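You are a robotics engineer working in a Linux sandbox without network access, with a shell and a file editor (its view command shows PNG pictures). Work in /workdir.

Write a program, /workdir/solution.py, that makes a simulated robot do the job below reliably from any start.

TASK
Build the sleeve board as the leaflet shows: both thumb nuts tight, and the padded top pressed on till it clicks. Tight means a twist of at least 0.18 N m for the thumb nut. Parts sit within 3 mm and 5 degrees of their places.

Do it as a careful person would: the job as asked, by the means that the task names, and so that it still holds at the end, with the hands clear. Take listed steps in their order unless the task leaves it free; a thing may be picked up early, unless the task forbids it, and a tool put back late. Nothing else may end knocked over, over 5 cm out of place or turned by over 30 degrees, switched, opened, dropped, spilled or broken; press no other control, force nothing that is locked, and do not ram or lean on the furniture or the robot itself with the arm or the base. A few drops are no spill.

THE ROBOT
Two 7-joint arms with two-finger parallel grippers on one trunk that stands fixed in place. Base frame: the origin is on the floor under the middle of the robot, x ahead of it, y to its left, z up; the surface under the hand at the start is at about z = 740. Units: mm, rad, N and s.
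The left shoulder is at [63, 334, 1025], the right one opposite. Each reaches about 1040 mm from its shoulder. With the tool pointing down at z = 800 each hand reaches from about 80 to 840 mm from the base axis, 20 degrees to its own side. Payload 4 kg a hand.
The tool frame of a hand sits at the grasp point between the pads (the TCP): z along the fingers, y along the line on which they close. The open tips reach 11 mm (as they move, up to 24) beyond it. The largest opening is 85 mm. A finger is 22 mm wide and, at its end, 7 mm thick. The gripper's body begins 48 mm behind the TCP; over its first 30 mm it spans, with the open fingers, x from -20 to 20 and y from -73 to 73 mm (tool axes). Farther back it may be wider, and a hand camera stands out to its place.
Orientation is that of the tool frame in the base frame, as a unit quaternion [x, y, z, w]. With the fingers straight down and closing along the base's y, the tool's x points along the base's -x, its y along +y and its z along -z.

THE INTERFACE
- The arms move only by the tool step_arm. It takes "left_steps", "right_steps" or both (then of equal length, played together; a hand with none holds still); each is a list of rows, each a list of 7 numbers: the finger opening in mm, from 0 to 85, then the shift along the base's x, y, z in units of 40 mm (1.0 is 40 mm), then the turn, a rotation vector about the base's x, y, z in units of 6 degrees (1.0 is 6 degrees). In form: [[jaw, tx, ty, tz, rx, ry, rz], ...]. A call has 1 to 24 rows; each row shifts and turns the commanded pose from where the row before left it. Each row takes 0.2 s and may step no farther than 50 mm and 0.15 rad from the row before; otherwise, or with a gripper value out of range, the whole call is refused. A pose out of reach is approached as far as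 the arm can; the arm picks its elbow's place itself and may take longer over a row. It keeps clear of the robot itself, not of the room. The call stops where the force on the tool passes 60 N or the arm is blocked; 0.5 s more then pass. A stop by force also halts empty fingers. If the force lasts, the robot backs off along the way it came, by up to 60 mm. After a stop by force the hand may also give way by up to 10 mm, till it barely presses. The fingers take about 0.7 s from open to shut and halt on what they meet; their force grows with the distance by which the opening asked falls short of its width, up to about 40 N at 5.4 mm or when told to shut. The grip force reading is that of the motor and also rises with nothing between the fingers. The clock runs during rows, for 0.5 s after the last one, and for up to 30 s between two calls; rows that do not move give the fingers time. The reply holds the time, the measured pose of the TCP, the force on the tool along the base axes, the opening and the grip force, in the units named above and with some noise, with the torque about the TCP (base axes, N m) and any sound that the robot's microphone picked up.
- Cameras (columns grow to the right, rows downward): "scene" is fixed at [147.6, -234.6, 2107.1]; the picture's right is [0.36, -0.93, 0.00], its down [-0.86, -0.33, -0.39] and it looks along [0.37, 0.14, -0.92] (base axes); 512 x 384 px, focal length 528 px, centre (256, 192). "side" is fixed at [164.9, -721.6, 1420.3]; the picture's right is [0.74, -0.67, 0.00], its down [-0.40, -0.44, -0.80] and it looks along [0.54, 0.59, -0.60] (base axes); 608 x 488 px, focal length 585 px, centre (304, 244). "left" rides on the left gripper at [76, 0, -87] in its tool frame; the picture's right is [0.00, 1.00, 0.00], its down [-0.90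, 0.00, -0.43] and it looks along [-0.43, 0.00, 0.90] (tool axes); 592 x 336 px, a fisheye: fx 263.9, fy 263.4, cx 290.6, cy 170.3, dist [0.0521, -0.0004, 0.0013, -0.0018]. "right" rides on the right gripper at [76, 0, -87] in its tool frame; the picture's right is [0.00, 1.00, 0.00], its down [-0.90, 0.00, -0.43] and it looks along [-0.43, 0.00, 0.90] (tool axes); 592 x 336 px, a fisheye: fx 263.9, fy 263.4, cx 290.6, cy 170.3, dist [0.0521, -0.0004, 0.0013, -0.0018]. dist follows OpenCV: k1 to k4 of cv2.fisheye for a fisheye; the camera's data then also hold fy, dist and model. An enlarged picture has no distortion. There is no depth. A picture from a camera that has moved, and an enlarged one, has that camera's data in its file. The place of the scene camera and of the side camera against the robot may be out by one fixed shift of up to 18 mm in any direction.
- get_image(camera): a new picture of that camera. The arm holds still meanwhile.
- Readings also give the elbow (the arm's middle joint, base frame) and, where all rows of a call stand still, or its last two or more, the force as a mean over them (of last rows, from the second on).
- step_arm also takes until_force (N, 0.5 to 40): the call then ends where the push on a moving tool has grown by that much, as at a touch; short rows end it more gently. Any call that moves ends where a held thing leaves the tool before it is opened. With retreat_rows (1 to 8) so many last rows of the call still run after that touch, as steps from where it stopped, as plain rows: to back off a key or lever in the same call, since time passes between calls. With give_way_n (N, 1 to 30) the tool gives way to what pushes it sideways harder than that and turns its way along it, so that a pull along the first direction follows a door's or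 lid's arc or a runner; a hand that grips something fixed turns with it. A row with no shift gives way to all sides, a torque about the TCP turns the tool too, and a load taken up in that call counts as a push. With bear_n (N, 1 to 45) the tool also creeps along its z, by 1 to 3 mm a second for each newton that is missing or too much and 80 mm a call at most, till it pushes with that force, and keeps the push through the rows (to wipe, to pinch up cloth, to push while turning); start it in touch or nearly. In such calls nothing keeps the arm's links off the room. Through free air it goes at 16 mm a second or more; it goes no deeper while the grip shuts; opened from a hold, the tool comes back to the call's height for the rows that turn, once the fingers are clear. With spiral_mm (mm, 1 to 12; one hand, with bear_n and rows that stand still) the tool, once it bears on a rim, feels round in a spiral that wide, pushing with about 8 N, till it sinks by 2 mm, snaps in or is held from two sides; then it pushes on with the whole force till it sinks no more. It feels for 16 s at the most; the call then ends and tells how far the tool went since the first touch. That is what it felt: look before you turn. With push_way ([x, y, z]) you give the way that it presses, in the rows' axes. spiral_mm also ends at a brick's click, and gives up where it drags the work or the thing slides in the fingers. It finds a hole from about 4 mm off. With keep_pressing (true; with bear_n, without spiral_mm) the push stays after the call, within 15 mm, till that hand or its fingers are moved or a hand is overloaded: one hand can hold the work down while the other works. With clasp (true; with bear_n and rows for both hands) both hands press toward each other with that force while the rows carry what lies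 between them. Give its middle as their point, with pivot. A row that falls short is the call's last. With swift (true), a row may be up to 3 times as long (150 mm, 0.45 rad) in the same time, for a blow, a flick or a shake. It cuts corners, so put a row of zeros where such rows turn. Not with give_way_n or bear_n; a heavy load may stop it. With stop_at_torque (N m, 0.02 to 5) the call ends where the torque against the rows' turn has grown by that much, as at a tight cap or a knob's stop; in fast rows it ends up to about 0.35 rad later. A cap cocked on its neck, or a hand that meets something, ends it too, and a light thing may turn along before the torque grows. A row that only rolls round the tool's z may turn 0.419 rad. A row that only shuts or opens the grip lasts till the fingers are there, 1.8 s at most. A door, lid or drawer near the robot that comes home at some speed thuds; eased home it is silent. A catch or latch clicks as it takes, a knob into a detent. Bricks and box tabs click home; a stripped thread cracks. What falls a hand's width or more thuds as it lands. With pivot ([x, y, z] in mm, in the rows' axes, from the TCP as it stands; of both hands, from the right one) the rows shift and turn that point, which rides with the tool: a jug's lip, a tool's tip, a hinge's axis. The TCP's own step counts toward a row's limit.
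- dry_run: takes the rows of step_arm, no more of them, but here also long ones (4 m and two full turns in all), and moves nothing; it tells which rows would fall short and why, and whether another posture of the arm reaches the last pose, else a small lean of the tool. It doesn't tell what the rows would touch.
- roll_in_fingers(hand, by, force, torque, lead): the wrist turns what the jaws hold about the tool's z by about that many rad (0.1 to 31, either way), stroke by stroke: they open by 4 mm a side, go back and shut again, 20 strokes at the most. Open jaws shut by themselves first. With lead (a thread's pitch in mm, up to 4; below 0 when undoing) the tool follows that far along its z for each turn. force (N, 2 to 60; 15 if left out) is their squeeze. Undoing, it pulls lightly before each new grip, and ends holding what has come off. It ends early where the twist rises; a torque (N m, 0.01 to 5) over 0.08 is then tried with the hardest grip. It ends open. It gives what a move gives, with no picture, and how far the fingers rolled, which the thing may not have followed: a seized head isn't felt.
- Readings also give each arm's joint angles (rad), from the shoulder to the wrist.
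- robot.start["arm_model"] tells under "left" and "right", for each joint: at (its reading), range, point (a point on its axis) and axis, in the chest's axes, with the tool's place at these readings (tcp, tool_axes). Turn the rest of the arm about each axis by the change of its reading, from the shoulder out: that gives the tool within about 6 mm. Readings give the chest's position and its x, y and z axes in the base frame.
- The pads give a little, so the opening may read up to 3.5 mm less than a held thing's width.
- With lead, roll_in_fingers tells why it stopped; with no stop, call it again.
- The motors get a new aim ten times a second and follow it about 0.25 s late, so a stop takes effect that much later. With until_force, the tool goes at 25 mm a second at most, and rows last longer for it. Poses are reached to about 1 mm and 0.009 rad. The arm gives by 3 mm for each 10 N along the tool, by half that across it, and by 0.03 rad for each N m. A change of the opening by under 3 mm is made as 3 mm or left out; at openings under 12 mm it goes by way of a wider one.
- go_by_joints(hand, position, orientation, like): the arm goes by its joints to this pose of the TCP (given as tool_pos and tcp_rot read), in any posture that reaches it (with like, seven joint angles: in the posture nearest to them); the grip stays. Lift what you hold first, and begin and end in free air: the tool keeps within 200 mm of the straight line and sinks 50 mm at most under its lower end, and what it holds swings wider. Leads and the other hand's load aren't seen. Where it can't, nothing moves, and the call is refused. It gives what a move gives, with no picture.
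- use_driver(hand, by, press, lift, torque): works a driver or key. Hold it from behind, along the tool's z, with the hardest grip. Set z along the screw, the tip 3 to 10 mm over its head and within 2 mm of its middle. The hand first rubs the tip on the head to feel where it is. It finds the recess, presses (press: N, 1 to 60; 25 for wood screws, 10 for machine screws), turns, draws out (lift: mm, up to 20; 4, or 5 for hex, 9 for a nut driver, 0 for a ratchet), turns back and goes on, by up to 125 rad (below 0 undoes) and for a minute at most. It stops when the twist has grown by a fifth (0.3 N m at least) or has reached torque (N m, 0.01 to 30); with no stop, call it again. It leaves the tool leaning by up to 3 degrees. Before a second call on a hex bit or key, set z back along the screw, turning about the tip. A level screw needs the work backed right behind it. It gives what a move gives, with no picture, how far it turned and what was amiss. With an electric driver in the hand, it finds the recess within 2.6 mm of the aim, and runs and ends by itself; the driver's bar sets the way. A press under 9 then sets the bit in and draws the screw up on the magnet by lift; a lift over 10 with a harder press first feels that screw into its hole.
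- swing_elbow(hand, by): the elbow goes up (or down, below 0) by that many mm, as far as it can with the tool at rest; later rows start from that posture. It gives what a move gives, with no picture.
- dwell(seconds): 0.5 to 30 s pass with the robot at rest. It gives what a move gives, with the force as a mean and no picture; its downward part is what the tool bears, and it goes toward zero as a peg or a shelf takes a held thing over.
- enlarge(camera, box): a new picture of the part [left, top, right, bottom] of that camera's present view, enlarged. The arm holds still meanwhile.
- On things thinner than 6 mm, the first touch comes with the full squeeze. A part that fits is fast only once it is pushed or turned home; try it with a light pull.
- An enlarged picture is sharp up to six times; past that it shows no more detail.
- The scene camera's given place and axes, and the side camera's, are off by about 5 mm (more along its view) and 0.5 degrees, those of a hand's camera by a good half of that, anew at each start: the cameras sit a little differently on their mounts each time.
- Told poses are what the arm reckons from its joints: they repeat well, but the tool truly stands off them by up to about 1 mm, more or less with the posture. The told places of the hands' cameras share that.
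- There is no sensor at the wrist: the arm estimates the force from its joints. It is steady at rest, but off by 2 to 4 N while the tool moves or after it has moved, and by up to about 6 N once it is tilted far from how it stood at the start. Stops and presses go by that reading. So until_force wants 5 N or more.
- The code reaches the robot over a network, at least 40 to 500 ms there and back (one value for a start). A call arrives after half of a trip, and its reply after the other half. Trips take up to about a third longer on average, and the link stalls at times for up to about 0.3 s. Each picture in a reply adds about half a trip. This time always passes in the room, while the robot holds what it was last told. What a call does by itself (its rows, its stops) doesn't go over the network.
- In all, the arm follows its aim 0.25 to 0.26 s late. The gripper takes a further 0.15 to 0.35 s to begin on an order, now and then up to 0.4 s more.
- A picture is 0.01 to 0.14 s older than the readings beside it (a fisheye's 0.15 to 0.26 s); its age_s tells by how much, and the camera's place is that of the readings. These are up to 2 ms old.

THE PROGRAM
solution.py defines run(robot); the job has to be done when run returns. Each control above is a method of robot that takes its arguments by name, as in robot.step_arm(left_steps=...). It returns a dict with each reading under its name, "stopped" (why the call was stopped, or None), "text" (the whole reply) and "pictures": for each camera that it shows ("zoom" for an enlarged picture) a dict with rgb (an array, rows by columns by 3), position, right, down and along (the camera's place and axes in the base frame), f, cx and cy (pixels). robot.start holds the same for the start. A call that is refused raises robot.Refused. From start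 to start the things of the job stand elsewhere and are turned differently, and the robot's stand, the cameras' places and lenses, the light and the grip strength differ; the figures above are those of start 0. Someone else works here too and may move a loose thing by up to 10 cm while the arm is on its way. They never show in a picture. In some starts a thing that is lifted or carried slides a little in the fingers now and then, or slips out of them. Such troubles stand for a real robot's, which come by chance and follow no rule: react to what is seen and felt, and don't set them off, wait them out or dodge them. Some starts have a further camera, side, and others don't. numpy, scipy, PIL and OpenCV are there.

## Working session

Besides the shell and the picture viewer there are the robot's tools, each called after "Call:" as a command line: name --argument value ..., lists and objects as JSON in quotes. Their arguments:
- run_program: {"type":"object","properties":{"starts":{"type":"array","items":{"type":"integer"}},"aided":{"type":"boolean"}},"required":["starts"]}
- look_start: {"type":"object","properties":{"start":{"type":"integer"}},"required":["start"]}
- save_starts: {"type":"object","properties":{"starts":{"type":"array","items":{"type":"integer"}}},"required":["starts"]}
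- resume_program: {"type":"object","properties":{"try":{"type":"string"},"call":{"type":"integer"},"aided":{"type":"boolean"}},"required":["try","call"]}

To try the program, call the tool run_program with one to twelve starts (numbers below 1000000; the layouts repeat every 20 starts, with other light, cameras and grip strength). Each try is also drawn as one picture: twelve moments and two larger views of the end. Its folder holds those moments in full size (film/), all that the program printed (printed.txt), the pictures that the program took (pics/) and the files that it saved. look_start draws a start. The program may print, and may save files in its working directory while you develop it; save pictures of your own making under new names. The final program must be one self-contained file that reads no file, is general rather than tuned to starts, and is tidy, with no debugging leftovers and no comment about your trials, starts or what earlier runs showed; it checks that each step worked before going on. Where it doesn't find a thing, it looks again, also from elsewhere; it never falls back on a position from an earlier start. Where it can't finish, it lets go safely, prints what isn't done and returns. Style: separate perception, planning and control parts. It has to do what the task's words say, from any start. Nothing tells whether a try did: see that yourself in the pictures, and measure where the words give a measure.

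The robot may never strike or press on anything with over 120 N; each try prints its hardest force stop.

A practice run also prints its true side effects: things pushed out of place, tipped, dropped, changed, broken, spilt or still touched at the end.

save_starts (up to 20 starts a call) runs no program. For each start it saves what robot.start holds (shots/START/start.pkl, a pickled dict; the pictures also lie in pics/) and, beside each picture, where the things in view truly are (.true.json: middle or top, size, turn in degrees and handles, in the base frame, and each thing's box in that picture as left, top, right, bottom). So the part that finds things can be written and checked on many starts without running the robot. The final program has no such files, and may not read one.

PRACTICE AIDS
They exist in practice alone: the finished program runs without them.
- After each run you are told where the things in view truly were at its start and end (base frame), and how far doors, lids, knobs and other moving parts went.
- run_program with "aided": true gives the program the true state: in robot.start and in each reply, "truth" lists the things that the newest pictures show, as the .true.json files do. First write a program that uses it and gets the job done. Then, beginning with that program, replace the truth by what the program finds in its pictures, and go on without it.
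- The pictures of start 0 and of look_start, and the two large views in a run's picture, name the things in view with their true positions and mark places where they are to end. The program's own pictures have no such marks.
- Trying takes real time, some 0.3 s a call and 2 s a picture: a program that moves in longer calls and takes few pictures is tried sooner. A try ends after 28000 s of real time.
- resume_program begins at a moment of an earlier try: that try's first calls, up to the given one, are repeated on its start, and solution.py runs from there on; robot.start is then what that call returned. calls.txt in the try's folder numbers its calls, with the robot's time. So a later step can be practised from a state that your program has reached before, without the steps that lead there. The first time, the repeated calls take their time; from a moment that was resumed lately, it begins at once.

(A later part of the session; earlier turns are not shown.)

```bash
cd /workdir && cat src/c_spot.py src/d_plan.py
```

```text
def level_grid(middle, half, step):
    """Points of a level plane: rows along x and columns along y."""
    x, y = (np.arange(-(h // step), h // step + 1) * step for h in half)
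    return np.dstack(np.meshgrid(x, y, [0.0], indexing="ij")) + np.asarray(middle, float)


def is_wood(hues):
    return (np.abs(hues[..., 0] - 0.32) < 0.14) & (np.abs(hues[..., 1] - 0.33) < 0.22)


def is_table(hues):
    return (np.abs(hues[..., 0]) < 0.09) & (np.abs(hues[..., 1]) < 0.11) & (hues[..., 2] > -0.7)


def is_cloth(hues):
    return (hues[..., 1] + 0.12 * np.minimum(-hues[..., 2], 0.5) < -0.21) & (hues[..., 2] > -0.9)


def peaks(score, count, apart):
    """The places of the highest peaks, at least `apart` cells from each other."""
    score = score.copy()
    for _ in range(count):
        row, column = np.unravel_index(score.argmax(), score.shape)
        yield score[row, column], row, column
        cv2.circle(score, (int(column), int(row)), int(apart), -9.0, -1)


def spot_board(view, shape, z, base=None, step=4.0):
    """Where a board of this shape lies best in a wide picture, with a score of up to 1.

    The wood of the `base`, where that is given, is not taken for the board's.
    """
    points = level_grid([620, 0, z], (520, 800), step)
    hues = cv2.GaussianBlur(view.hues(points).astype(np.float32), (0, 0), 1.0 if shape is TOP else 0.3)
    evidence = np.where(is_cloth(hues) if shape is TOP else is_wood(hues), 1.0, -1.0)
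    evidence = (evidence * view.sees(points)).astype(np.float32)
    if base is not None and shape is ARM:
        evidence[BASE.outside(base, points) < 20] = 0.0
    around = level_grid([0, 0, 0], (200, 200), step)
    best = (-1.0, None)
    for yaw in np.radians(np.arange(0, 180 if shape is BASE else 360, 3)):
        outside = shape.outside(Pose.level([0, 0, 0], yaw), around)
        body, band = outside < 0, (outside > 0) & (outside < 18)
        kernel = (body / body.sum() - band / band.sum()).astype(np.float32) / 2
        score, row, column = next(peaks(cv2.filter2D(evidence, -1, kernel, borderType=0), 1, 1))
        if score > best[0]:
            best = (score, Pose.level(points[row, column], yaw))
    return best[1], float(best[0])


def measure_board(view, shape, guess):
    """Measures a board that lies near `guess`, either way round."""
    free = freedom(x=8, y=8, z=0.7, yaw=0.06)
    fits = [refine(view, shape, guess.moved(np.r_[0, 0, 0, spin * UP]), free, (12, 8, 6, 4, 3, 2, 2))
            for spin in (0, np.pi)]
    return max(fits, key=lambda fit: fit[1])


def spot_round(view, shape, z, middle, half, count, step=1.0):
    """Places at height z where a picture shows the part's face: two circles, one inside the other."""
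    points = level_grid([middle[0], middle[1], z], half, step)
    tensor = gradient_tensor(sample(view.log, view.project(points)), 0.8)
    tensor /= (np.sqrt(tensor[..., 0] + tensor[..., 2]) + 0.15)[..., None] ** 2
    tensor *= view.sees(points)[..., None]
    around = level_grid([0, 0, 0], (shape.radius + 3,) * 2, step)
    radius, twice = np.linalg.norm(around, axis=2), 2 * np.arctan2(around[..., 0], around[..., 1])
    score = 1.0
    for circle in (shape.radius - 0.4, shape.rings[-1][0] + 0.3):
        weight = np.exp(-((radius - circle) / 0.8) ** 2)
        weight /= weight.sum()
        radial = (cv2.filter2D(tensor[..., 0] - tensor[..., 2], -1, weight * np.cos(twice))
                  + cv2.filter2D(2 * tensor[..., 1], -1, weight * np.sin(twice)))
        score = score * np.sqrt(np.maximum(radial, 0))
    return [(float(s), points[row, column]) for s, row, column in peaks(score, count, shape.radius / step)]



def looks_brass(view, top):
    """Whether the part with this top is yellow. Its face may glare white, so its side counts too."""
    face, side = ring(8.5, 0, 24)[0], ring(12.5, -8, 48)[0]
    side = side[side @ (view.camera.at - top) > np.percentile(side @ (view.camera.at - top), 65)]
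    return np.median(view.hues(top + face)[:, 1]) > 0.12 or np.median(view.hues(top + side)[:, 1]) > 0.45


def identify(view, guess, doubt):
    """Which round part lies with its top near `guess`: its shape, pose and the fit's quality."""
    fits = []
    for shape in (POST, WASHER, NUT):
        z = LYING_Z[shape]
        if abs(z - guess[2]) < 20:
            ray = guess - view.camera.at
            pose, quality = measure_upright(view, shape, guess + ray * (z - guess[2]) / ray[2], doubt)
            miscoloured = shape is not POST and looks_brass(view, pose.at) != (shape is NUT)
            fits.append((shape, pose, quality - 0.2 * miscoloured))
    return max(fits, key=lambda fit: fit[2])


def spot_small_parts(view, middle, half):
    """The (shape, top) of the posts, washers and nuts that a picture shows in this area."""
    found = []
    for shape in (POST, WASHER, NUT):
        for score, guess in spot_round(view, shape, LYING_Z[shape], middle, half, 5):
            if score > 0.2 and all(np.linalg.norm(guess - top) > 15 for _, top in found):
                kind, pose, quality = identify(view, guess, 3.0)
                if quality > 0.6:
                    found.append((kind, pose.at))
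    return found


def measure_held(view, shape, hand, held):
    """Measures a part between the fingers, where it may have slid or swivelled from `held`."""
    free = freedom(x=4, y=0.5, z=1.5, roll=0.01, pitch=0.06, yaw=0.02 * (shape is ARM), axes=hand.axes)
    best = refine(view, shape, hand @ held, free)
    shifts = grid(0.5, 14 * hand.axes[:, 0], [0, 0, 0])
    for sink, pitch in itertools.product((0, 4, 8), (0, -0.12, 0.12, -0.25, 0.25)):
        if best[1] > 0.8:
            break
        start = search(view, shape, hand @ Pose(-sink * UP, turn([0, pitch, 0])) @ held, shifts, 2.0)[0]
        best = max(best, refine(view, shape, start, free), key=lambda fit: fit[1])
    return hand.inverse() @ best[0], best[1]


def free_room(view, base):
    """How far each point of the table is from anything but the base. Returns it as a function."""
    seen, _ = measure_board(view, BASE, spot_board(view, BASE, BASE_Z)[0])
    step, half = 4.0, np.array([520.0, 800.0])
    points = level_grid([620, 0, TABLE_Z], half, step)
    shown = points + (seen.at - base.at)
    hues = cv2.GaussianBlur(view.hues(shown).astype(np.float32), (0, 0), 0.8)
    taken = ~(is_table(hues) & view.sees(shown)) & (BASE.outside(base, points) > 12)
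    taken = cv2.morphologyEx(taken.astype(np.uint8), cv2.MORPH_OPEN, np.ones((5, 5), np.uint8))
    room = cv2.distanceTransform(1 - taken, cv2.DIST_L2, 5) * step
    return lambda places: sample(room, ((places - points[0, 0]) / step)[..., 1::-1])

# ======================================================================================
# Planning
# ======================================================================================

# A hand's pose is that of its grasp point, with z up the hand and y along the closing line.
# The hand's camera then sits on the side of -x and looks down towards +x.
TOOL_IN_HAND = np.diag([-1.0, 1.0, -1.0])
WRIST_HEIGHT = 309.5
REACH = 728.0
REST_PLACE = np.array([350.0, 560.0, 1000.0])                       # of the left hand
REST_JOINTS = np.array([-0.67, 0.2, 0.0, 1.85, 0.0, 1.1, 0.0])      # elbow up, no joint near its end


def fingertip_depth(opening):
    """How far the fingertips reach below the grasp point."""
    return np.interp(opening, [0, 24, 36, 60, 80, 85], [24.2, 23.9, 23.0, 19.1, 12.8, 11.0])


def gripper_boxes(opening):
    """The (low, high) corners of boxes that hold the gripper, in the hand's frame."""
    pad = opening / 2
    side = [([-12, pad - 0.3, -fingertip_depth(opening) - 0.5], [12, pad + 9, 18]),
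            ([-16, pad + 3, 8], [16, 75, 48]), ([-21, 0.5 * pad, 26], [21, 75, 48])]
    boxes = [(np.array(low, float), np.array(high, float)) for low, high in side]
    boxes += [(low * [1, -1, 1], high * [1, -1, 1]) for low, high in boxes]
    return boxes + [(np.array([-22.0, -75, 46]), np.array([22.0, 75, 130]))]


def hand_pose(at, yaw, lean=0.0):
    """A positive lean tips the wrist towards the hand's x."""
    return Pose(at, turn(yaw * UP) @ turn([0, lean, 0]))


def hand_yaw(pose):
    return np.arctan2(-pose.axes[0, 1], pose.axes[1, 1])


class Reach:
    """What one arm can reach, and which way its hand is best turned."""

    def __init__(self, shoulder):
        self.shoulder = np.array(shoulder, float)

    def heading(self, point):
        return np.arctan2(point[1] - self.shoulder[1], point[0] - self.shoulder[0])

    def easy_yaw(self, point):
        """The yaw that leaves the last joint in the middle of its range."""
        return self.heading(point) - np.pi

    def excess(self, pose):
        """By how much the pose lies out of reach; below zero within it."""
        return np.linalg.norm(pose.point(WRIST_HEIGHT * UP) - self.shoulder) - REACH

    def nearest(self, pose):
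        """The pose, drawn level towards the shoulder till it is in reach."""
        offset = pose.point(WRIST_HEIGHT * UP) - self.shoulder
        over = np.hypot(*offset[:2]) - np.sqrt(max(REACH ** 2 - offset[2] ** 2, 0))
        return pose.shifted(-max(over, 0) * direction(self.heading(self.shoulder + offset)))

    def ceiling(self, pose):
        """The greatest height to which the pose can rise straight up."""
        offset = pose.point(WRIST_HEIGHT * UP) - self.shoulder
        return pose.at[2] - offset[2] + np.sqrt(max(REACH ** 2 - offset[:2] @ offset[:2], 0))

    def way_up(self, pose, z):
        """Poses that lead from this one to the height z, straight up for as long as the arm can."""
        straight = pose.at_height(max(min(z, self.ceiling(pose)), pose.at[2]))
        return [straight, self.nearest(straight.at_height(z))] if straight.at[2] < z else [straight]

    def survey_pose(self, point, z=1050.0, ahead=40.0):
        """A pose from which the hand's camera has the table round this point in view."""
        yaw = self.easy_yaw(point) + np.copysign(np.pi / 2, self.shoulder[1])
        return self.nearest(hand_pose(np.r_[point[:2], z] - ahead * direction(yaw), yaw))

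    def grip(self, centre, yaw, tips_z, width):
        """The hand's pose round `centre`, with the least lean that leaves it room to lift."""
        sense = np.sign(np.cos(yaw - self.easy_yaw(centre)))
        for lean in sense * np.radians(np.arange(0, 22, 1.0)):
            axis = hand_pose(centre, yaw, lean).axes[:, 2]
            z = tips_z + fingertip_depth(width) * np.cos(lean) + 11 * abs(np.sin(lean))
            pose = hand_pose(centre + axis * (z - centre[2]) / axis[2], yaw, lean)
            if self.ceiling(pose) > z + 45:
                return pose
        return None

    def carrying_yaw(self, top, held):
        """A yaw at which the hand can hold a round part upright with its top at this point."""
        yaws = self.easy_yaw(top) + np.radians([0, 90, -90, 150, -150])
        return min(yaws, key=lambda yaw: max(self.excess(Pose.level(top, yaw) @ held.inverse()), 0))


def is_workable(base, left, right, margin=0.0):
    """Whether the left hand reaches both bolts and the right one can lay boards on this base."""
    over_bolts = [Pose(base.along(x, CLEAR_Z + 62)) for x in BOLTS_ON_BASE]
    over_middle = Pose(base.along(BOLTS_ON_BASE[0], CLEAR_Z + 32))
    return (max(left.excess(pose) for pose in over_bolts) < -2 - margin
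            and right.excess(over_middle) < -25 - margin
            and abs(wrap(base.yaw - right.heading(base.at))) > 0.33 + 0.008 * margin)


def plan_base_move(base, room, left, right):
    """The least twist about the middle bolt that makes the base workable and touches nothing."""
    handle = Pose.level(base.along(BOLTS_ON_BASE[0], BASE_Z), base.yaw)
    grasp = handle.inverse() @ base
    outline = grasp.point(np.c_[BASE.outline[::2], np.zeros(len(BASE.outline[::2]))])
    needed = np.minimum(room(handle.point(outline)) - 3, 20)
    twists = np.array([(x, y, 0, 0, 0, np.radians(spin)) for x, y, spin in itertools.product(
        range(-200, 41, 10), range(-120, 121, 10), range(-42, 43, 6))])
    for twist in twists[np.argsort(np.linalg.norm(twists * [1, 1, 0, 0, 0, 160], axis=1))]:
        if is_workable(handle.moved(twist) @ grasp, left, right, margin=8.0) and all(
                (room(handle.moved(share * twist).point(outline)) >= needed).all()
                for share in np.linspace(0.1, 1, 10)):
            return twist
    return None
```

```bash
cd /workdir && cat src/e_hand.py src/f_job.py
```

```text
# ======================================================================================
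# Control
# ======================================================================================


class Trouble(Exception):
    """A step went wrong in a way that another attempt may mend."""


class Hand:
    """One arm with its gripper and camera."""

    def __init__(self, robot, side):
        self.robot, self.side = robot, side
        self.reading = robot.start
        self.reach = Reach(self._shoulder())
        self.aim = self.pose
        self.jaw = min(self.width, 85.0)
        self.parked = False
        self.load, self.held = None, None       # the shape in the fingers, and its pose in the hand
        self.sounds = []
        first = robot.start["pictures"][side]
        self.lens = {key: value for key, value in first.items() if key != "rgb"}
        self.picture_size = first["rgb"].shape[1::-1]
        self.camera_in_hand = self.pose.inverse() @ View(first).told
        self.mount = None
        self.table_colour = None

    def _shoulder(self):
        start = self.robot.start
        joints = np.array(start["arm_model"][self.side]["point"], float)
        chest = Pose(start["chest position"], np.transpose(start["chest axes"]))
        return chest.point([joints[0, 0], joints[0, 1], joints[1, 2]])

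    # ----- readings

    @property
    def pose(self):
        axes = Rotation.from_quat(self.reading[self.side + "_tcp_rot"]).as_matrix()
        return Pose(self.reading[self.side + "_tool_pos"], axes @ TOOL_IN_HAND)

    @property
    def width(self):
        return self.reading[self.side + "_width"]

    @property
    def part(self):
        """The pose of what the hand holds."""
        return self.pose @ self.held

    @property
    def clear_z(self):
        """The height at which the hand and its load pass over everything."""
        below = 0.0 if self.load is None else self.load.height + PEG_LENGTH * (self.load is TOP) - self.held.at[2]
        return CLEAR_Z + max(below, fingertip_depth(0))

    def _wound_yaw(self):
        """The hand's yaw, counted so that it tells how far the last joint is wound."""
        model = self.robot.start["arm_model"][self.side]
        sense = -np.sign(np.dot(model["axis"][6], model["tool_axes"][2]))
        rough = self.reach.easy_yaw(self.pose.at) + sense * self.reading[self.side + "_joint angles"][6]
        return rough + wrap(hand_yaw(self.aim) - rough)

    # ----- motion

    def _rows(self, goals, speed):
        """Rows from the aim through the goals, turning the way that the wrist allows."""
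        rows, wound = [], self._wound_yaw()
        for goal in goals:
            easy, start = self.reach.easy_yaw(goal.at), self.aim
            spin = easy + wrap(hand_yaw(goal) - easy) - wound
            if abs(wrap(spin)) < 0.2:
                spin = wrap(spin)
            wound += spin
            rest = turn_between(start.axes, turn(-spin * UP) @ goal.axes)
            count = max(np.linalg.norm(goal.at - start.at) / speed, (abs(spin) + np.linalg.norm(rest)) / 0.14)
            count = max(int(np.ceil(count)), 1)
            shares = np.ones(count) if count < 3 else np.r_[0.5, np.ones(count - 1), 0.5]
            for share in np.cumsum(shares) / count:
                aim = Pose(start.at + share * (goal.at - start.at),
                           turn(share * spin * UP) @ turn(share * rest) @ start.axes)
                rows.append(self._row(aim.at - self.aim.at, turn_between(self.aim.axes, aim.axes)))
                self.aim = aim
        return rows

    def _row(self, shift=np.zeros(3), rotation=np.zeros(3)):
        return [float(v) for v in (self.jaw, *(shift / 40.0), *(np.degrees(rotation) / 6.0))]

    def _take(self, reply):
        """Notes a reply, and raises Trouble if the load has left the fingers."""
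        self.reading, self.parked = reply, False
        self.sounds += [value for key, value in reply.items() if "sound" in key or "heard" in key]
        if reply["stopped"] or np.linalg.norm(self.pose.at - self.aim.at) > 3.0:
            self.aim = self.pose
        if self.load is not None and (self.width < 10 or "left the" in str(reply["stopped"])):
            lost, self.load = self.load, None
            raise Trouble(f"the {lost.name} slipped out of the fingers")
        return reply["stopped"]

    def play(self, rows, **options):
        """Runs the rows. Returns why they were stopped, or None."""
        for first in range(0, len(rows), 24):
            reply = self.robot.step_arm(**{self.side + "_steps": rows[first:first + 24]}, **options)
            if reply["stopped"]:
                break
        return self._take(reply)

    def move(self, *goals, speed=35.0, settle=False):
        """Goes through the goals in free air; `speed` is in mm a row."""
        stopped = self.play(self._rows(goals, speed) + [self._row()] * (2 if settle else 0))
        if stopped:
            raise Trouble(f"the {self.side} hand was stopped: {stopped}")
        if np.linalg.norm(self.pose.at - goals[-1].at) > 5.0:
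            raise Trouble(f"the {self.side} hand fell short")

    def rise(self, z):
        if self.aim.at[2] < z - 2.0:
            self.move(*self.reach.way_up(self.aim, z), speed=25.0)

    def travel(self, goal, jaw=None):
        """Goes to a goal that lies in free air, over everything on the way, and comes to rest."""
        self.rise(self.clear_z)
        if jaw is not None:
            self.jaw = jaw
        above = self.reach.way_up(goal, self.clear_z)[::-1] if goal.at[2] < self.clear_z else []
        self.move(*above, goal, settle=True)

    def park(self):
        """Goes out of the way, and unwinds the arm there if it is in an awkward posture."""
        if self.parked:
            return
        at = REST_PLACE * [1, np.sign(self.reach.shoulder[1]), 1]
        rest = hand_pose(at, self.reach.easy_yaw(at))
        self.rise(self.clear_z)
        self.play(self._rows([rest], 40.0))
        joints = np.array(self.reading[self.side + "_joint angles"])
        if (np.abs(joints - REST_JOINTS) > [1.0, 0.25, 1.0, 0.3, 0.4, 0.3, 0.6]).any():
            quaternion = Rotation.from_matrix(rest.axes @ TOOL_IN_HAND).as_quat()
            with suppress(self.robot.Refused):
                self._take(self.robot.go_by_joints(hand=self.side, position=at.tolist(),
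                                                   orientation=quaternion.tolist(), like=REST_JOINTS.tolist()))
            self.aim = self.pose
        if np.linalg.norm(self.pose.at - at) > 60.0:
            raise Trouble(f"the {self.side} hand does not get out of the way")
        self.parked = True

    def close_in(self, goal):
        """Comes down on the goal in stages, each of which mends the error that the last one left."""
        self.move(goal.shifted(7.0 * UP), settle=True)
        for height in (3.0, 0.0):
            self.aim = self.pose
            self.move(goal.shifted(height * UP), settle=True)

    def feel(self, *goals, force=7.0, speed=5.0):
        """Goes through the goals till something pushes back with `force`. Tells whether it did."""
        return bool(self.play(self._rows(goals, speed), until_force=force))

    def descend(self, goal):
        """Lowers the open hand to the goal, ready for things in its way."""
        self.aim = self.pose
        way = self.reach.way_up(goal, self.aim.at[2])[::-1]
        self.move(way[0])
        if self.feel(*way[1:], goal) and self.pose.at[2] > goal.at[2] + 3.0:
            raise Trouble(f"the {self.side} hand met something on its way down")

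    def spiral(self, radius, force):
        """Feels round for the hole with the load bearing down."""
        self.play([self._row()] * 2, bear_n=force, spiral_mm=radius, push_way=[0.0, 0.0, -1.0])
        self.aim = self.pose

    def roll(self, angle, torque):
        """Screws in what lies between the fingers. Returns why that ended early, or None."""
        reply = self.robot.roll_in_fingers(hand=self.side, by=angle, force=15, torque=torque, lead=PITCH)
        stopped = self._take(reply)
        self.aim, self.jaw = self.pose, self.width
        return stopped

    # ----- the gripper

    def set_jaw(self, opening):
        self.jaw = opening
        self.play([self._row()])

    def grip(self, shape, pose, width):
        """Shuts the fingers on the part at this pose, and checks by their width that they have it."""
        opening = self.jaw
        self.set_jaw(0.0)
        if not width - 4.0 < self.width < width + 2.5:
            self.set_jaw(opening)
            raise Trouble(f"the fingers did not shut on the {shape.name}")
        self.load, self.held = shape, self.pose.inverse() @ pose
        self.held.at[1] = 0.0

    def release(self):
        self.load = None
        self.set_jaw(min(self.width + 15.0, 85.0))

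    # ----- pictures

    def _view(self, picture):
        blockers = [(self.pose, *box) for box in gripper_boxes(self.width)]
        return View(picture, self.mount, self.table_colour, blockers)

    def overview(self):
        view = self._view(self.robot.get_image(camera=self.side)["pictures"][self.side])
        view.hues(view.camera.point(UP))
        self.table_colour = view.table_colour
        return view

    def close_up(self, points, margin):
        """An enlarged picture that holds these points, with `margin` mm round them."""
        camera = self.pose @ self.camera_in_hand
        whole = View(dict(self.lens, rgb=np.zeros((1, 1, 3)), position=camera.at, right=camera.axes[:, 0],
                          down=camera.axes[:, 1], along=camera.axes[:, 2]), self.mount)
        points = np.atleast_2d(points)
        pixels = np.clip(whole.project(points), 0, self.picture_size)
        pad = margin * np.array([[whole.scale(point)] for point in points])
        low, high = (pixels - pad).min(0), (pixels + pad).max(0)
        middle, half = (low + high) / 2, np.maximum((high - low) / 2, 45)
        box = np.clip([middle - half, middle + half], 0, self.picture_size).ravel()
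        reply = self.robot.enlarge(camera=self.side, box=[int(v) for v in box])
        return self._view(reply["pictures"]["zoom"])

    def calibrate(self, marks, z):
        """Finds how the camera sits by looking at the (shape, top) marks from three sides."""
        tops = np.array([top for _, top in marks])
        middle, side = tops.mean(0), np.sign(self.reach.shoulder[1])
        sightings = []
        for spin, rise in ((side * np.pi / 2, 40.0), (0.0, 0.0), (-side * np.pi / 2, 0.0)):
            pose = hand_pose(np.r_[middle[:2], z + rise], self.reach.easy_yaw(middle) + spin)
            self.travel(self.reach.nearest(pose), jaw=85.0)
            view = self.close_up(tops, 28.0)
            for number, (shape, top) in enumerate(marks):
                found, quality = measure_upright(view, shape, top, 11.0)
                if quality > 0.55:
                    sightings.append((view.told, number, view.camera.local(found.at)))
        counts = np.bincount([number for _, number, _ in sightings], minlength=len(marks))
        if np.sum(counts == 3) < 2:
            raise Trouble(f"the {self.side} camera lost sight of its marks")
        mount, places, misses = solve_mount(sightings, tops[:, 2])
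        if np.median(misses) > 0.5:
            raise Trouble(f"the {self.side} camera's views of its marks disagree")
        self.mount = mount
        return [(shape, place) for (shape, _), place, count in zip(marks, places, counts) if count]


class Job:
    """The steps of the leaflet. The left hand sets the small parts and the right one the boards."""

    ATTEMPTS = 6
    GRIP_X = 13.0           # the boards balance here
    TWIST = 0.3             # N m
    PUSH = 40.0             # N

    def __init__(self, robot):
        self.robot = robot
        self.left, self.right = Hand(robot, "left"), Hand(robot, "right")
        self.base = None        # its pose, with x towards the outer bolt
        self.loose = []         # the (shape, top) of the small parts last seen lying loose

    def steps(self):
        bolts = list(enumerate(("middle", "outer")))
        return ([("finding the small parts", self.survey), ("finding the base", self.prepare_base)]
                + [(f"the post on the {name} bolt", partial(self.fit_round, POST, k)) for k, name in bolts]
                + [("the arm", partial(self.fit_board, ARM))]
                + [(f"the washer on the {name} bolt", partial(self.fit_round, WASHER, k)) for k, name in bolts]
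                + [step for k, name in bolts for step in (
                    (f"the nut on the {name} bolt", partial(self.fit_round, NUT, k)),
                    (f"tightening the nut on the {name} bolt", partial(self.tighten, k)))]
                + [("the padded top", partial(self.fit_board, TOP)),
                   ("pressing the padded top home", self.press_top)])

    def build(self):
        """Does the steps in their order. Returns the names of those that are not done."""
        steps = self.steps()
        for number, (name, step) in enumerate(steps):
            if not any(self.attempt(name, step) for _ in range(self.ATTEMPTS)):
                return [name for name, _ in steps[number:]]
        return []

    def attempt(self, name, step):
        try:
            step()
            return True
        except (Trouble, self.robot.Refused) as trouble:
            print(f"{name}: {trouble}")
            for hand in (self.left, self.right):
                hand.aim = hand.pose
            return False

    def leave(self):
        for hand in (self.left, self.right):
            self.attempt(f"clearing the {hand.side} hand", hand.park)

    def use(self, hand):
        """The hand, with the other one out of its way."""
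        (self.right if hand is self.left else self.left).park()
        return hand

    def bolt(self, k):
        return self.base.along(BOLTS_ON_BASE[k], BOLT_Z)

    def scene(self):
        self.left.park()
        self.right.park()
        return View(self.robot.get_image(camera="scene")["pictures"]["scene"])

    # ----- finding things

    def survey(self):
        hand = self.use(self.left)
        hand.park()
        for station in ([640, 350], [600, 150], [600, 520]):
            self.look_for_small_parts(hand, station)
            if len(self.loose) >= 4:
                self.loose = hand.calibrate(self.loose, CLEAR_Z + 25)
                return
        raise Trouble("too few of them are in sight")

    def look_for_small_parts(self, hand, station):
        middle, half = np.r_[station, TRAY_Z], np.array([230.0, 200.0])
        hand.travel(hand.reach.survey_pose(middle, 1080.0), jaw=85.0)
        if hand.table_colour is None:
            hand.overview()
        view = hand.close_up(level_grid(middle, half, 50.0).reshape(-1, 3), 10.0)
        found = spot_small_parts(view, middle, half)
        if self.base is not None:
            seats = view.project(np.array([self.base.along(x, z) for x in BOLTS_ON_BASE
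                                           for z in (POST_Z, WASHER_Z, NUT_Z)]))
            found = [(shape, top) for shape, top in found
                     if np.linalg.norm(seats - view.project(top), axis=1).min() > 12 * view.scale(top)]
        self.loose = found + [part for part in self.loose if (np.abs(part[1] - middle)[:2] > half).any()]

    def find_board(self, hand, shape, z):
        """Finds a board, first roughly and then from above with this hand."""
        guess, score = spot_board(self.scene(), shape, z, self.base)
        places = [guess.at] if score > 0.3 else []
        places += [np.array([600.0, y, z]) for y in (0.0, -330.0, 330.0)]
        ahead = 0.0 if hand.load else 40.0
        for place in places:
            hand.travel(hand.reach.survey_pose(place, ahead=ahead), jaw=None if hand.load else 85.0)
            guess, score = spot_board(hand.overview(), shape, z, self.base)
            if score < 0.3:
                continue
            if np.linalg.norm((guess.at - place)[:2]) > 70:
                hand.travel(hand.reach.survey_pose(guess.at, ahead=ahead))
            ends = guess.point([[-shape.length / 2, 0, 0], [shape.length / 2, 0, 0]])
            pose, quality = measure_board(hand.close_up(ends, 45.0), shape, guess)
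            if quality > 0.5:
                return pose
        raise Trouble(f"the {shape.name} is not in sight")

    def find_base(self):
        """Finds the base, and tells its ends apart by where the middle bolt stands."""
        hand = self.use(self.left)
        outline = self.find_board(hand, BASE, BASE_Z)
        view = hand.close_up(outline.along(0, BOLT_Z), 45.0)
        options = [(measure_upright(view, mark, base.along(BOLTS_ON_BASE[0], z), 5.0, 0.3)[1], base)
                   for base in (outline, outline.moved(np.r_[0, 0, 0, np.pi * UP]))
                   for mark, z in ((BOLT, BOLT_Z), (NUT, NUT_Z))]
        quality, base = max(options, key=lambda option: option[0])
        if quality < 0.5:
            raise Trouble("the base's bolts are not in sight")
        self.base = base

    def prepare_base(self):
        """Finds the base, and draws it nearer by its middle bolt if the hands need that."""
        hand = self.use(self.left)
        for _ in range(3):
            self.find_base()
            if is_workable(self.base, self.left.reach, self.right.reach):
                return
            twist = plan_base_move(self.base, free_room(self.scene(), self.base), self.left.reach, self.right.reach)
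            if twist is None:
                raise Trouble("there is no room to draw it within reach")
            tip = self.bolt(0)
            yaw = hand.reach.easy_yaw(tip)
            hand.travel(hand.reach.nearest(hand_pose(np.r_[tip[:2], hand.clear_z], yaw)), jaw=30.0)
            found, quality = measure_upright(hand.close_up(tip, 20.0), BOLT, tip, 6.0, 0.3)
            if quality < 0.5:
                continue
            grip = hand_pose(np.r_[found.at[:2], BOLT_Z - 32.0], yaw)
            hand.descend(grip)
            hand.set_jaw(0.0)
            hand.feel(grip.moved(twist), force=20.0)
            hand.set_jaw(30.0)
        raise Trouble("it does not come within reach")

    # ----- posts, washers and nuts

    def seek_round(self, hand, shape):
        """Yields places where such a part may lie: known ones first, then from a look round."""
        for station in (None, [640, 350], [560, 60], [400, 330], [560, -200]):
            if station:
                self.look_for_small_parts(hand, station)
            for part in [part for part in self.loose if part[0] is shape]:
                self.loose = [other for other in self.loose if other is not part]
                yield part[1]

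    def fetch_round(self, hand, shape):
        for guess in self.seek_round(hand, shape):
            yaw = hand.reach.easy_yaw(guess)
            hand.travel(hand.reach.nearest(hand_pose(np.r_[guess[:2], hand.clear_z], yaw)), 2 * shape.radius + 15)
            kind, part, quality = identify(hand.close_up(guess, shape.radius + 15), guess, 9.0)
            if quality > 0.6 and kind is shape:
                break
            if quality > 0.6:
                self.loose.append((kind, part.at))
        else:
            raise Trouble(f"no loose {shape.name} is in sight")
        foot = part.at[2] - shape.height
        tips_z = {POST: foot + 45.0, WASHER: foot - 4.5, NUT: foot + 1.3}[shape]
        grip = hand.reach.grip(part.at - min(shape.height / 2, 6.0) * UP, yaw, tips_z, 2 * shape.radius)
        if grip is None:
            raise Trouble(f"the {shape.name} lies out of reach")
        hand.descend(grip)
        part, quality = measure_upright(hand.close_up(part.at, shape.radius + 10), shape, part.at, 4.0, 0.5)
        if quality < 0.45:
            raise Trouble(f"the {shape.name} has been moved")
        hand.grip(shape, Pose.level(part.at, yaw), 2 * shape.radius)

    def sight_bolt(self, hand, k):
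        """Holds the load beside the bolt and measures both. Returns the bolt's tip."""
        shape = hand.load
        for _ in range(2):
            tip = self.bolt(k)
            top = tip + (shape.height + 10.0) * UP
            yaw = hand.reach.carrying_yaw(top, hand.held)
            hand.travel(hand.reach.nearest(Pose.level(top + 25.0 * direction(yaw), yaw) @ hand.held.inverse()))
            view = hand.close_up([hand.part.at, hand.part.point(-shape.height * UP), tip], shape.radius + 6)
            held, quality = measure_held(view, shape, hand.pose, hand.held)
            if quality > 0.55:
                hand.held = held
            found, quality = measure_upright(view, BOLT, tip, 6.0, 0.3)
            if quality > 0.55:
                return np.r_[found.at[:2], BOLT_Z]
            self.find_base()
        raise Trouble("the bolt is not where the base puts it")

    def fit_round(self, shape, k):
        hand = self.use(self.left)
        if hand.load is None:
            self.fetch_round(hand, shape)
        tip = self.sight_bolt(hand, k)
        yaw = hand.reach.carrying_yaw(tip + (shape.height + 10.0) * UP, hand.held)
        self.lower(hand, Pose.level(tip, yaw).at_height(SEATED_Z[shape]), BOLT_Z + shape.height, 6.0)
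        hand.release()
        if shape is not NUT:
            self.check_seated(hand, shape, k)

    def lower(self, hand, seat, entry_z, depth):
        """Lowers the load to its seat. It enters at the height `entry_z` and has to go in by `depth`."""
        def hand_at(z):
            return seat.at_height(z) @ hand.held.inverse()

        hand.close_in(hand_at(entry_z + 2.5))
        hand.feel(hand_at(seat.at[2] - 2.0), speed=3.0)
        if hand.part.at[2] > entry_z - depth:
            hand.spiral(4.0, 10.0)
            if hand.part.at[2] > entry_z - min(depth, 1.5):
                raise Trouble(f"the {hand.load.name} does not go on")
            hand.feel(hand.aim.shifted((seat.at[2] - 2.0 - hand.part.at[2]) * UP), speed=3.0)
            if hand.part.at[2] > entry_z - depth:
                raise Trouble(f"the {hand.load.name} sticks")

    def check_seated(self, hand, shape, k):
        hand.rise(hand.clear_z)
        hand.move(hand.aim, settle=True)
        tip = self.bolt(k)
        top = np.r_[tip[:2], SEATED_Z[shape]]
        view = hand.close_up([tip, top], shape.radius + 12)
        part, quality = measure_upright(view, shape, top, 7.0)
        if quality < 0.5:
            raise Trouble(f"the {shape.name} is not on its seat")

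    def tighten(self, k):
        hand = self.use(self.left)
        for _ in range(6):
            if hand.roll(31.0, 0.08):
                break
        for _ in range(8):
            if hand.roll(0.8, self.TWIST):
                break
        else:
            raise Trouble("the nut does not get tight")
        self.check_seated(hand, NUT, k)

    # ----- the arm and the padded top

    def fetch_board(self, hand, shape):
        part = self.find_board(hand, shape, LYING_Z[shape])
        width = shape.width_at(self.GRIP_X + 11.0)
        foot = part.at[2] - shape.height
        tips_z = foot - 4.5 if shape is ARM else foot + 3.0
        grip = hand.reach.grip(part.point([self.GRIP_X, 0, -shape.height / 2]), part.yaw, tips_z, width)
        if grip is None:
            raise Trouble(f"the {shape.name} lies out of reach")
        hand.travel(hand.reach.way_up(grip, hand.clear_z)[-1], jaw=width + 17.0)
        view = hand.close_up(part.point([[-90, 0, 0], [150, 0, 0]]), 40.0)
        free = freedom(x=1.0 if shape is ARM else 0.0, y=2.0, z=0.3, yaw=0.005, axes=part.axes)
        if refine(view, shape, part, free)[1] < 0.4:
            raise Trouble(f"the {shape.name} has been moved")
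        hand.descend(grip)
        hand.grip(shape, part, width)
        self.measure_held_board(hand)
        hand.rise(hand.clear_z)
        back = max(hand.aim.at[0] - 590.0, 0.0)
        hand.move(hand.aim.shifted(back * direction(part.yaw) * -np.sign(np.cos(part.yaw))))

    def measure_held_board(self, hand):
        view = hand.close_up(hand.part.point([[-75, 0, 0], [80, 0, 0]]), 32.0)
        if hand.load is ARM:
            held, quality = measure_held(view, ARM, hand.pose, hand.held)
        else:
            part, quality = refine(view, TOP, hand.part, freedom(y=0.5, yaw=0.01, axes=hand.pose.axes))
            held = hand.pose.inverse() @ part
        if quality > 0.5:
            hand.held = held

    def sight_seat(self, hand):
        """Holds the board beside its place and measures what it goes on. Returns its seat."""
        shape = hand.load
        mark, stations, z = (BOLT, BOLT_HOLES, BOLT_Z) if shape is ARM else (PEG_HOLE, PEG_HOLES, ARM_Z)
        for _ in range(2):
            seat = pose_through([self.bolt(0), self.bolt(1)], BOLT_HOLES, SEATED_Z[shape])
            aside = -65.0 * np.sign(np.sin(hand.reach.heading(seat.at) - seat.yaw))
            found = []
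            for x in stations:
                guess = seat.along(x, z)
                pose = seat.shifted(seat.axes @ [x + 20.0, aside, 0]) @ hand.held.inverse()
                hand.travel(hand.reach.nearest(pose.at_height(hand.clear_z + 15.0)))
                place, quality = measure_upright(hand.close_up(guess, 22.0), mark, guess, 7.0, 0.3)
                if quality < 0.55:
                    break
                found.append(place.at)
            if len(found) == 2 and abs(np.linalg.norm(found[1] - found[0]) - abs(stations[1] - stations[0])) < 3:
                return pose_through(found, stations, SEATED_Z[shape])
            self.find_base()
            self.use(hand)
        raise Trouble(f"the {mark.name}s are not where the base puts them")

    def fit_board(self, shape):
        hand = self.use(self.right)
        if hand.mount is None:
            marks = [(BOLT, self.bolt(k)) for k in (0, 1)]
            hand.calibrate(marks + [(POST, np.r_[tip[:2], POST_Z]) for _, tip in marks], CLEAR_Z + 35)
        if hand.load is None:
            self.fetch_board(hand, shape)
        seat = self.sight_seat(hand)
        entry_z = BOLT_Z + ARM.height if shape is ARM else TOP_Z + PEG_LENGTH
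        hand.travel(seat.at_height(entry_z + 12.0) @ hand.held.inverse())
        self.measure_held_board(hand)
        self.lower(hand, seat, entry_z, 12.0 if shape is ARM else 2.0)
        if shape is TOP:
            hand.feel(hand.aim.shifted(-25.0 * UP), force=30.0, speed=2.0)
        hand.release()
        hand.travel(hand.reach.survey_pose(seat.at, 1080.0))
        ends = seat.point([[-shape.length / 2, 0, 0], [shape.length / 2, 0, 0]])
        if measure_board(hand.close_up(ends, 45.0), shape, seat)[1] < 0.4:
            raise Trouble(f"the {shape.name} is not on its seat")

    def press_top(self):
        seat = pose_through([self.bolt(0), self.bolt(1)], BOLT_HOLES, TOP_Z)
        for x in PEG_HOLES:
            spot = seat.along(x, TOP_Z)
            hand = self.use(min((self.right, self.left), key=lambda h: max(h.reach.excess(Pose(spot + 45 * UP)), 0)))
            press = hand.reach.grip(spot, hand.reach.easy_yaw(spot), TOP_Z, 0.0)
            hand.travel(press.shifted(14.0 * UP), jaw=0.0)
            hand.feel(press.shifted(-6.0 * UP), speed=2.0)
            hand.feel(hand.aim.shifted(-25.0 * UP), force=self.PUSH, speed=2.0)
            hand.rise(hand.clear_z)


def run(robot):
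    job = Job(robot)
    undone = job.build()
    job.leave()
    print("Not done: " + "; ".join(undone) + "." if undone else "The sleeve board is built.")
```

```bash
cd /workdir && cat my/build.sh my/trace.py my/dev.py my/show.py; ls runs my
```

```text
#!/bin/sh
# usage: build.sh [extra dev files]; "final" builds without tracing
cd /workdir
if [ "$1" = final ]; then cat src/[a-f]_*.py > solution.py; else cat src/[a-f]_*.py "$@" my/trace.py > solution.py; fi
python3 -c "import solution" && python3 -m pyflakes solution.py 2>/dev/null; rm -rf __pycache__


# ---- dev tracing
import pickle as _pk, time as _time, sys as _sys
_ARM={'left': {'at': [-0.5702, 0.62832, -1.2802, 1.55718, 0.6072, 1.41319, 2.38656], 'range': [[-3.05433, 3.05433], [-2.19911, 2.19911], [-3.05433, 3.05433], [0.03491, 2.53073], [-3.05433, 3.05433], [-2.04204, 2.04204], [-3.05433, 3.05433]], 'point': [[60.0, 330.0, -128.4], [57.1, 334.5, 0.0], [157.7, 406.6, 170.2], [258.7, 469.2, 344.0], [405.3, 323.8, 314.8], [481.4, 252.0, 298.1], [481.2, 252.0, 130.6]], 'axis': [[0.0, 0.0, -1.0], [-0.5398, 0.8418, 0.0], [0.4947, 0.3172, 0.8091], [0.4978, 0.6596, -0.5631], [0.7189, -0.677, -0.1575], [0.6856, 0.728, 0.0005], [0.0, 0.0007, -1.0]], 'slides': [False, False, False, False, False, False, False], 'tcp': [481.2, 252.1, -11.4], 'tool_axes': [[-1.0, 0.0005, 0.0], [0.0005, 1.0, 0.0007], [0.0, 0.0007, -1.0]]}, 'right': {'at': [0.03875, 0.58975, -0.64525, 1.30359, 0.34627, 1.36188, 2.46598], 'range': [[-3.05433, 3.05433], [-2.19911, 2.19911], [-3.05433, 3.05433], [0.03491, 2.53073], [-3.05433, 3.05433], [-2.04204, 2.04204], [-3.05433, 3.05433]], 'point': [[60.0, -330.0, -128.4], [60.2, -335.4, 0.0], [177.4, -337.2, 174.8], [290.9, -327.7, 351.8], [446.8, -195.6, 310.3], [527.6, -130.8, 288.2], [527.0, -130.5, 120.7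]], 'axis': [[0.0, 0.0, 1.0], [-0.0388, 0.9992, 0.0], [-0.5557, -0.0216, -0.8311], [-0.5304, 0.779, 0.3344], [-0.7642, -0.6101, 0.2092], [-0.6235, 0.7818, 0.0027], [0.0031, -0.001, 1.0]], 'slides': [False, False, False, False, False, False, False], 'tcp': [526.6, -130.4, -21.3], 'tool_axes': [[-1.0, 0.0024, 0.0031], [0.0025, 1.0, 0.001], [-0.0031, 0.001, -1.0]]}}
_LOG=[]; _JOB=[None]
def _stack():
    f=_sys._getframe(2); o=[]
    while f:
        if type(f.f_locals.get('self')).__name__=='Job' and f.f_code.co_name not in('attempt','build','<genexpr>'): o.append(f.f_code.co_name)
        f=f.f_back
    return '<'.join(o[:2])
class _Traced:
    def __init__(s,r):
        s._r=r; s.start=dict(r.start); s.Refused=r.Refused; s.n=0; s.last=r.start; s.tag=''; s.tt={}
        if 'left' not in s.start.get('pictures',{}):
            s.start=dict(r.dwell(seconds=0.5)); s.start['arm_model']=r.start.get('arm_model',_ARM); s.start['pictures']={c:r.get_image(camera=c)['pictures'][c] for c in('left','right')}
    def __getattr__(s,name):
        f=getattr(s._r,name)
        def g(**kw):
            t0=_time.time(); r=f(**kw); s.n+=1; dt=_time.time()-t0; s.tt[name]=s.tt.get(name,0)+dt; tag=_stack()
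            if 'time' in r:
                s.last=r
                h=kw.get('hand') or ('left' if 'left_steps' in kw else 'right' if 'right_steps' in kw else getattr(s,'h','left')); s.h=h
                o=' '.join(f'{k[:5]}={v}' for k,v in kw.items() if not k.endswith('_steps') and k!='hand')
                extra={k:v for k,v in r.items() if k not in s.start and 'joints allow' not in k and k!='truth' and 'mean force' not in k and not k.startswith('stopped')}
                st=str(r['stopped'] or '').replace('the force on the tool changed by as much as was asked','TOUCH').split('; the commanded')[0]
                print(f"  #{s.n} {r['time']} ({dt:.0f}s) {tag} {name[:4]} {h[0]} {o} {r[h+'_tool_pos']} F{r[h+'_ft_force']} Tz{r[h+'_wrist_torque'][2]} w{r[h+'_width']} j{r[h+'_joint angles'][6]:.2f}",extra or '',st)
            for c,p in r.get('pictures',{}).items():
                q=dict(p); q['rgb']=cv2.imencode('.png',p['rgb'])[1]; J=_JOB[0]; H=getattr(J,kw.get('camera',''),None) if kw.get('camera') in('left','right') else None
                pp=lambda x:None if x is None else (x.at.copy(),x.axes.copy())
                _LOG.append(dict(n=s.n,tag=tag,cam=kw.get('camera'),pic=q,read={k:v for k,v in s.last.items() if k not in('pictures','arm_model','truth')},
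                    truth=r.get('truth'),mount=pp(H.mount) if H else None,held=pp(H.held) if H and H.load else None,load=H.load.name if H and H.load else None,tc=H.table_colour if H else None,base=pp(J.base)))
                print(f"  #{s.n} pic {kw.get('camera')} ({dt:.0f}s) {tag}")
            return r
        return g
def _fmt(x):
    if isinstance(x,Pose): return f'{x.at} r{np.round(np.degrees(Rotation.from_matrix(x.axes).as_rotvec()),2)}'
    if isinstance(x,(Round,Board)): return x.name
    if isinstance(x,(tuple,list)): return '('+' '.join(_fmt(y) for y in x)+')'
    if isinstance(x,float): return '%.2f'%x
    return str(x).replace('\n','') if isinstance(x,(np.ndarray,str,int,bool,np.bool_,type(None))) else ''
_depth=[0]
def _watch(name):
    f=globals()[name]
    def g(*a,**k):
        _depth[0]+=1
        try: r=f(*a,**k)
        finally: _depth[0]-=1
        if _depth[0]==0: print('     =',name,[x.name for x in a if isinstance(x,(Round,Board))],_fmt(r))
        return r
    globals()[name]=g
for _n in _WATCH if '_WATCH' in globals() else 'refine measure_upright measure_board measure_held identify spot_board spot_small_parts solve_mount plan_base_move free_room follow_cloth'.split():
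    if _n in globals(): _watch(_n)
_init=Job.__init__
def _i(s,r): _JOB[0]=s; _init(s,r)
Job.__init__=_i
_run=run
def run(robot):
    _so=_sys.stdout; _sys.stdout=open('trace.txt','w',buffering=1)
    try: _run2(robot)
    finally:
        _sys.stdout.close(); _sys.stdout=_so
        print(''.join(l[:160].rstrip()+'\n' for l in open('trace.txt') if not l.startswith('  ')),end='')
def _run2(robot):
    np.set_printoptions(precision=2,suppress=True,linewidth=2000)
    T=_Traced(robot); t0=_time.time()
    try: _run(T)
    finally:
        _pk.dump(_LOG,open('log.pkl','wb')); print('real',round(_time.time()-t0),{k:round(v) for k,v in T.tt.items()})
import pickle,glob,sys,time
for f in sorted(glob.glob('/workdir/src/[a-e]_*.py')): exec(compile(open(f).read(),f,'exec'))
np.set_printoptions(precision=3,suppress=True,linewidth=200)
def overlay(view,items,size=None):
    im=np.clip(view.rgb,0,255).astype(np.uint8)[...,::-1].copy()
    for shape,pose in items:
        _,px,_,_=edge_pixels(view,shape,pose)
        for p in px[view.inside(px)]: cv2.circle(im,(int(round(p[0]*16)),int(round(p[1]*16))),14,(255,0,255),-1,cv2.LINE_AA,4)
    return im
def crop(view,im,P,half,size=400):
    c=view.project(np.array(P,float)); h=half*view.scale(np.array(P,float)); s=size/(2*h)
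    M=np.array([[s,0,size/2-s*c[0]],[0,s,size/2-s*c[1]]]); return cv2.warpAffine(im,M,(size,size),flags=cv2.INTER_CUBIC)
def montage(t,cols,out):
    H=max(i.shape[0] for i in t); W=max(i.shape[1] for i in t)
    t=[np.pad(i,((0,H-i.shape[0]),(0,W-i.shape[1]),(0,0))) for i in t]
    while len(t)%cols: t.append(t[0]*0)
    cv2.imwrite(out,np.vstack([np.hstack(t[k:k+cols]) for k in range(0,len(t),cols)]))
def load(path):
    log=pickle.load(open(path,'rb'))
    for e in log:
        if e['pic']['rgb'].ndim<3: e['pic']['rgb']=cv2.imdecode(e['pic']['rgb'],1)
    return log
def hpose(e,side=None):
    side=side or e['cam']; r=e['read']
    return Pose(r[side+'_tool_pos'],Rotation.from_quat(r[side+'_tcp_rot']).as_matrix()@TOOL_IN_HAND)
def ev(e):
    m=e.get('mount'); side=e['cam']
    if side not in('left','right'): return View(e['pic'])
    return View(e['pic'],Pose(*m) if m else None,e.get('tc'),[(hpose(e),*b) for b in gripper_boxes(e['read'][side+'_width'])])
import json
def truth(s):
    seen={}
    for f in glob.glob(f'shots/{s%20}/pics/*.true.json'):
        for th in json.load(open(f))['things']: seen.setdefault(th['name'],{})[tuple(th['centre'])]=th
    return {k:list(v.values()) for k,v in seen.items()}
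exec(open('my/dev.py').read())
# usage: show.py run size cols tagsubstr|index...
log=load(glob.glob(f'runs/{sys.argv[1]}*/log.pkl')[0]); size=int(sys.argv[2]); cols=int(sys.argv[3]); T=[]
for i,e in enumerate(log):
    if any((a.isdigit() and int(a)==e['n']) or ('-' in a and a.replace('-','').isdigit() and int(a.split('-')[0])<=e['n']<=int(a.split('-')[1])) or (not a[0].isdigit() and a in e['tag']) for a in sys.argv[4:]):
        im=e['pic']['rgb'][...,::-1].copy(); s=size/max(im.shape[:2]); im=cv2.resize(im,None,fx=s,fy=s,interpolation=cv2.INTER_AREA)
        cv2.putText(im,f"#{e['n']} {e['tag']}",(3,14),0,0.45,(0,255,255),1); T.append(im)
montage(T,cols,'my/a.png')
my:
a.png
b.png
build.sh
cam.py
dev.py
e1.py
e2.py
e3.py
e4.py
layout.txt
lib0.py
logmont.py
m23.pkl
mont.py
mountL0.pkl
reach.py
scenes0.png
scenes1.png
show.py
show2.py
t1.py
t10.py
t11.py
t12.py
t13.py
t14.py
t2.py
t3.py
t4.py
t5.py
t6.py
t7.py
t8.py
t9.py
trace.py
x_t2.py
x_t3.py
x_torque.py

runs:
002_start0
003_start0
004_start0
005_start0
006_start0
008_start21
008_start27
008_start31
008_start34
009_start23
009_start25
009_start33
009_start38
009_start41
009_start47
009_start51
009_start54
010_start54
011_start23
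```

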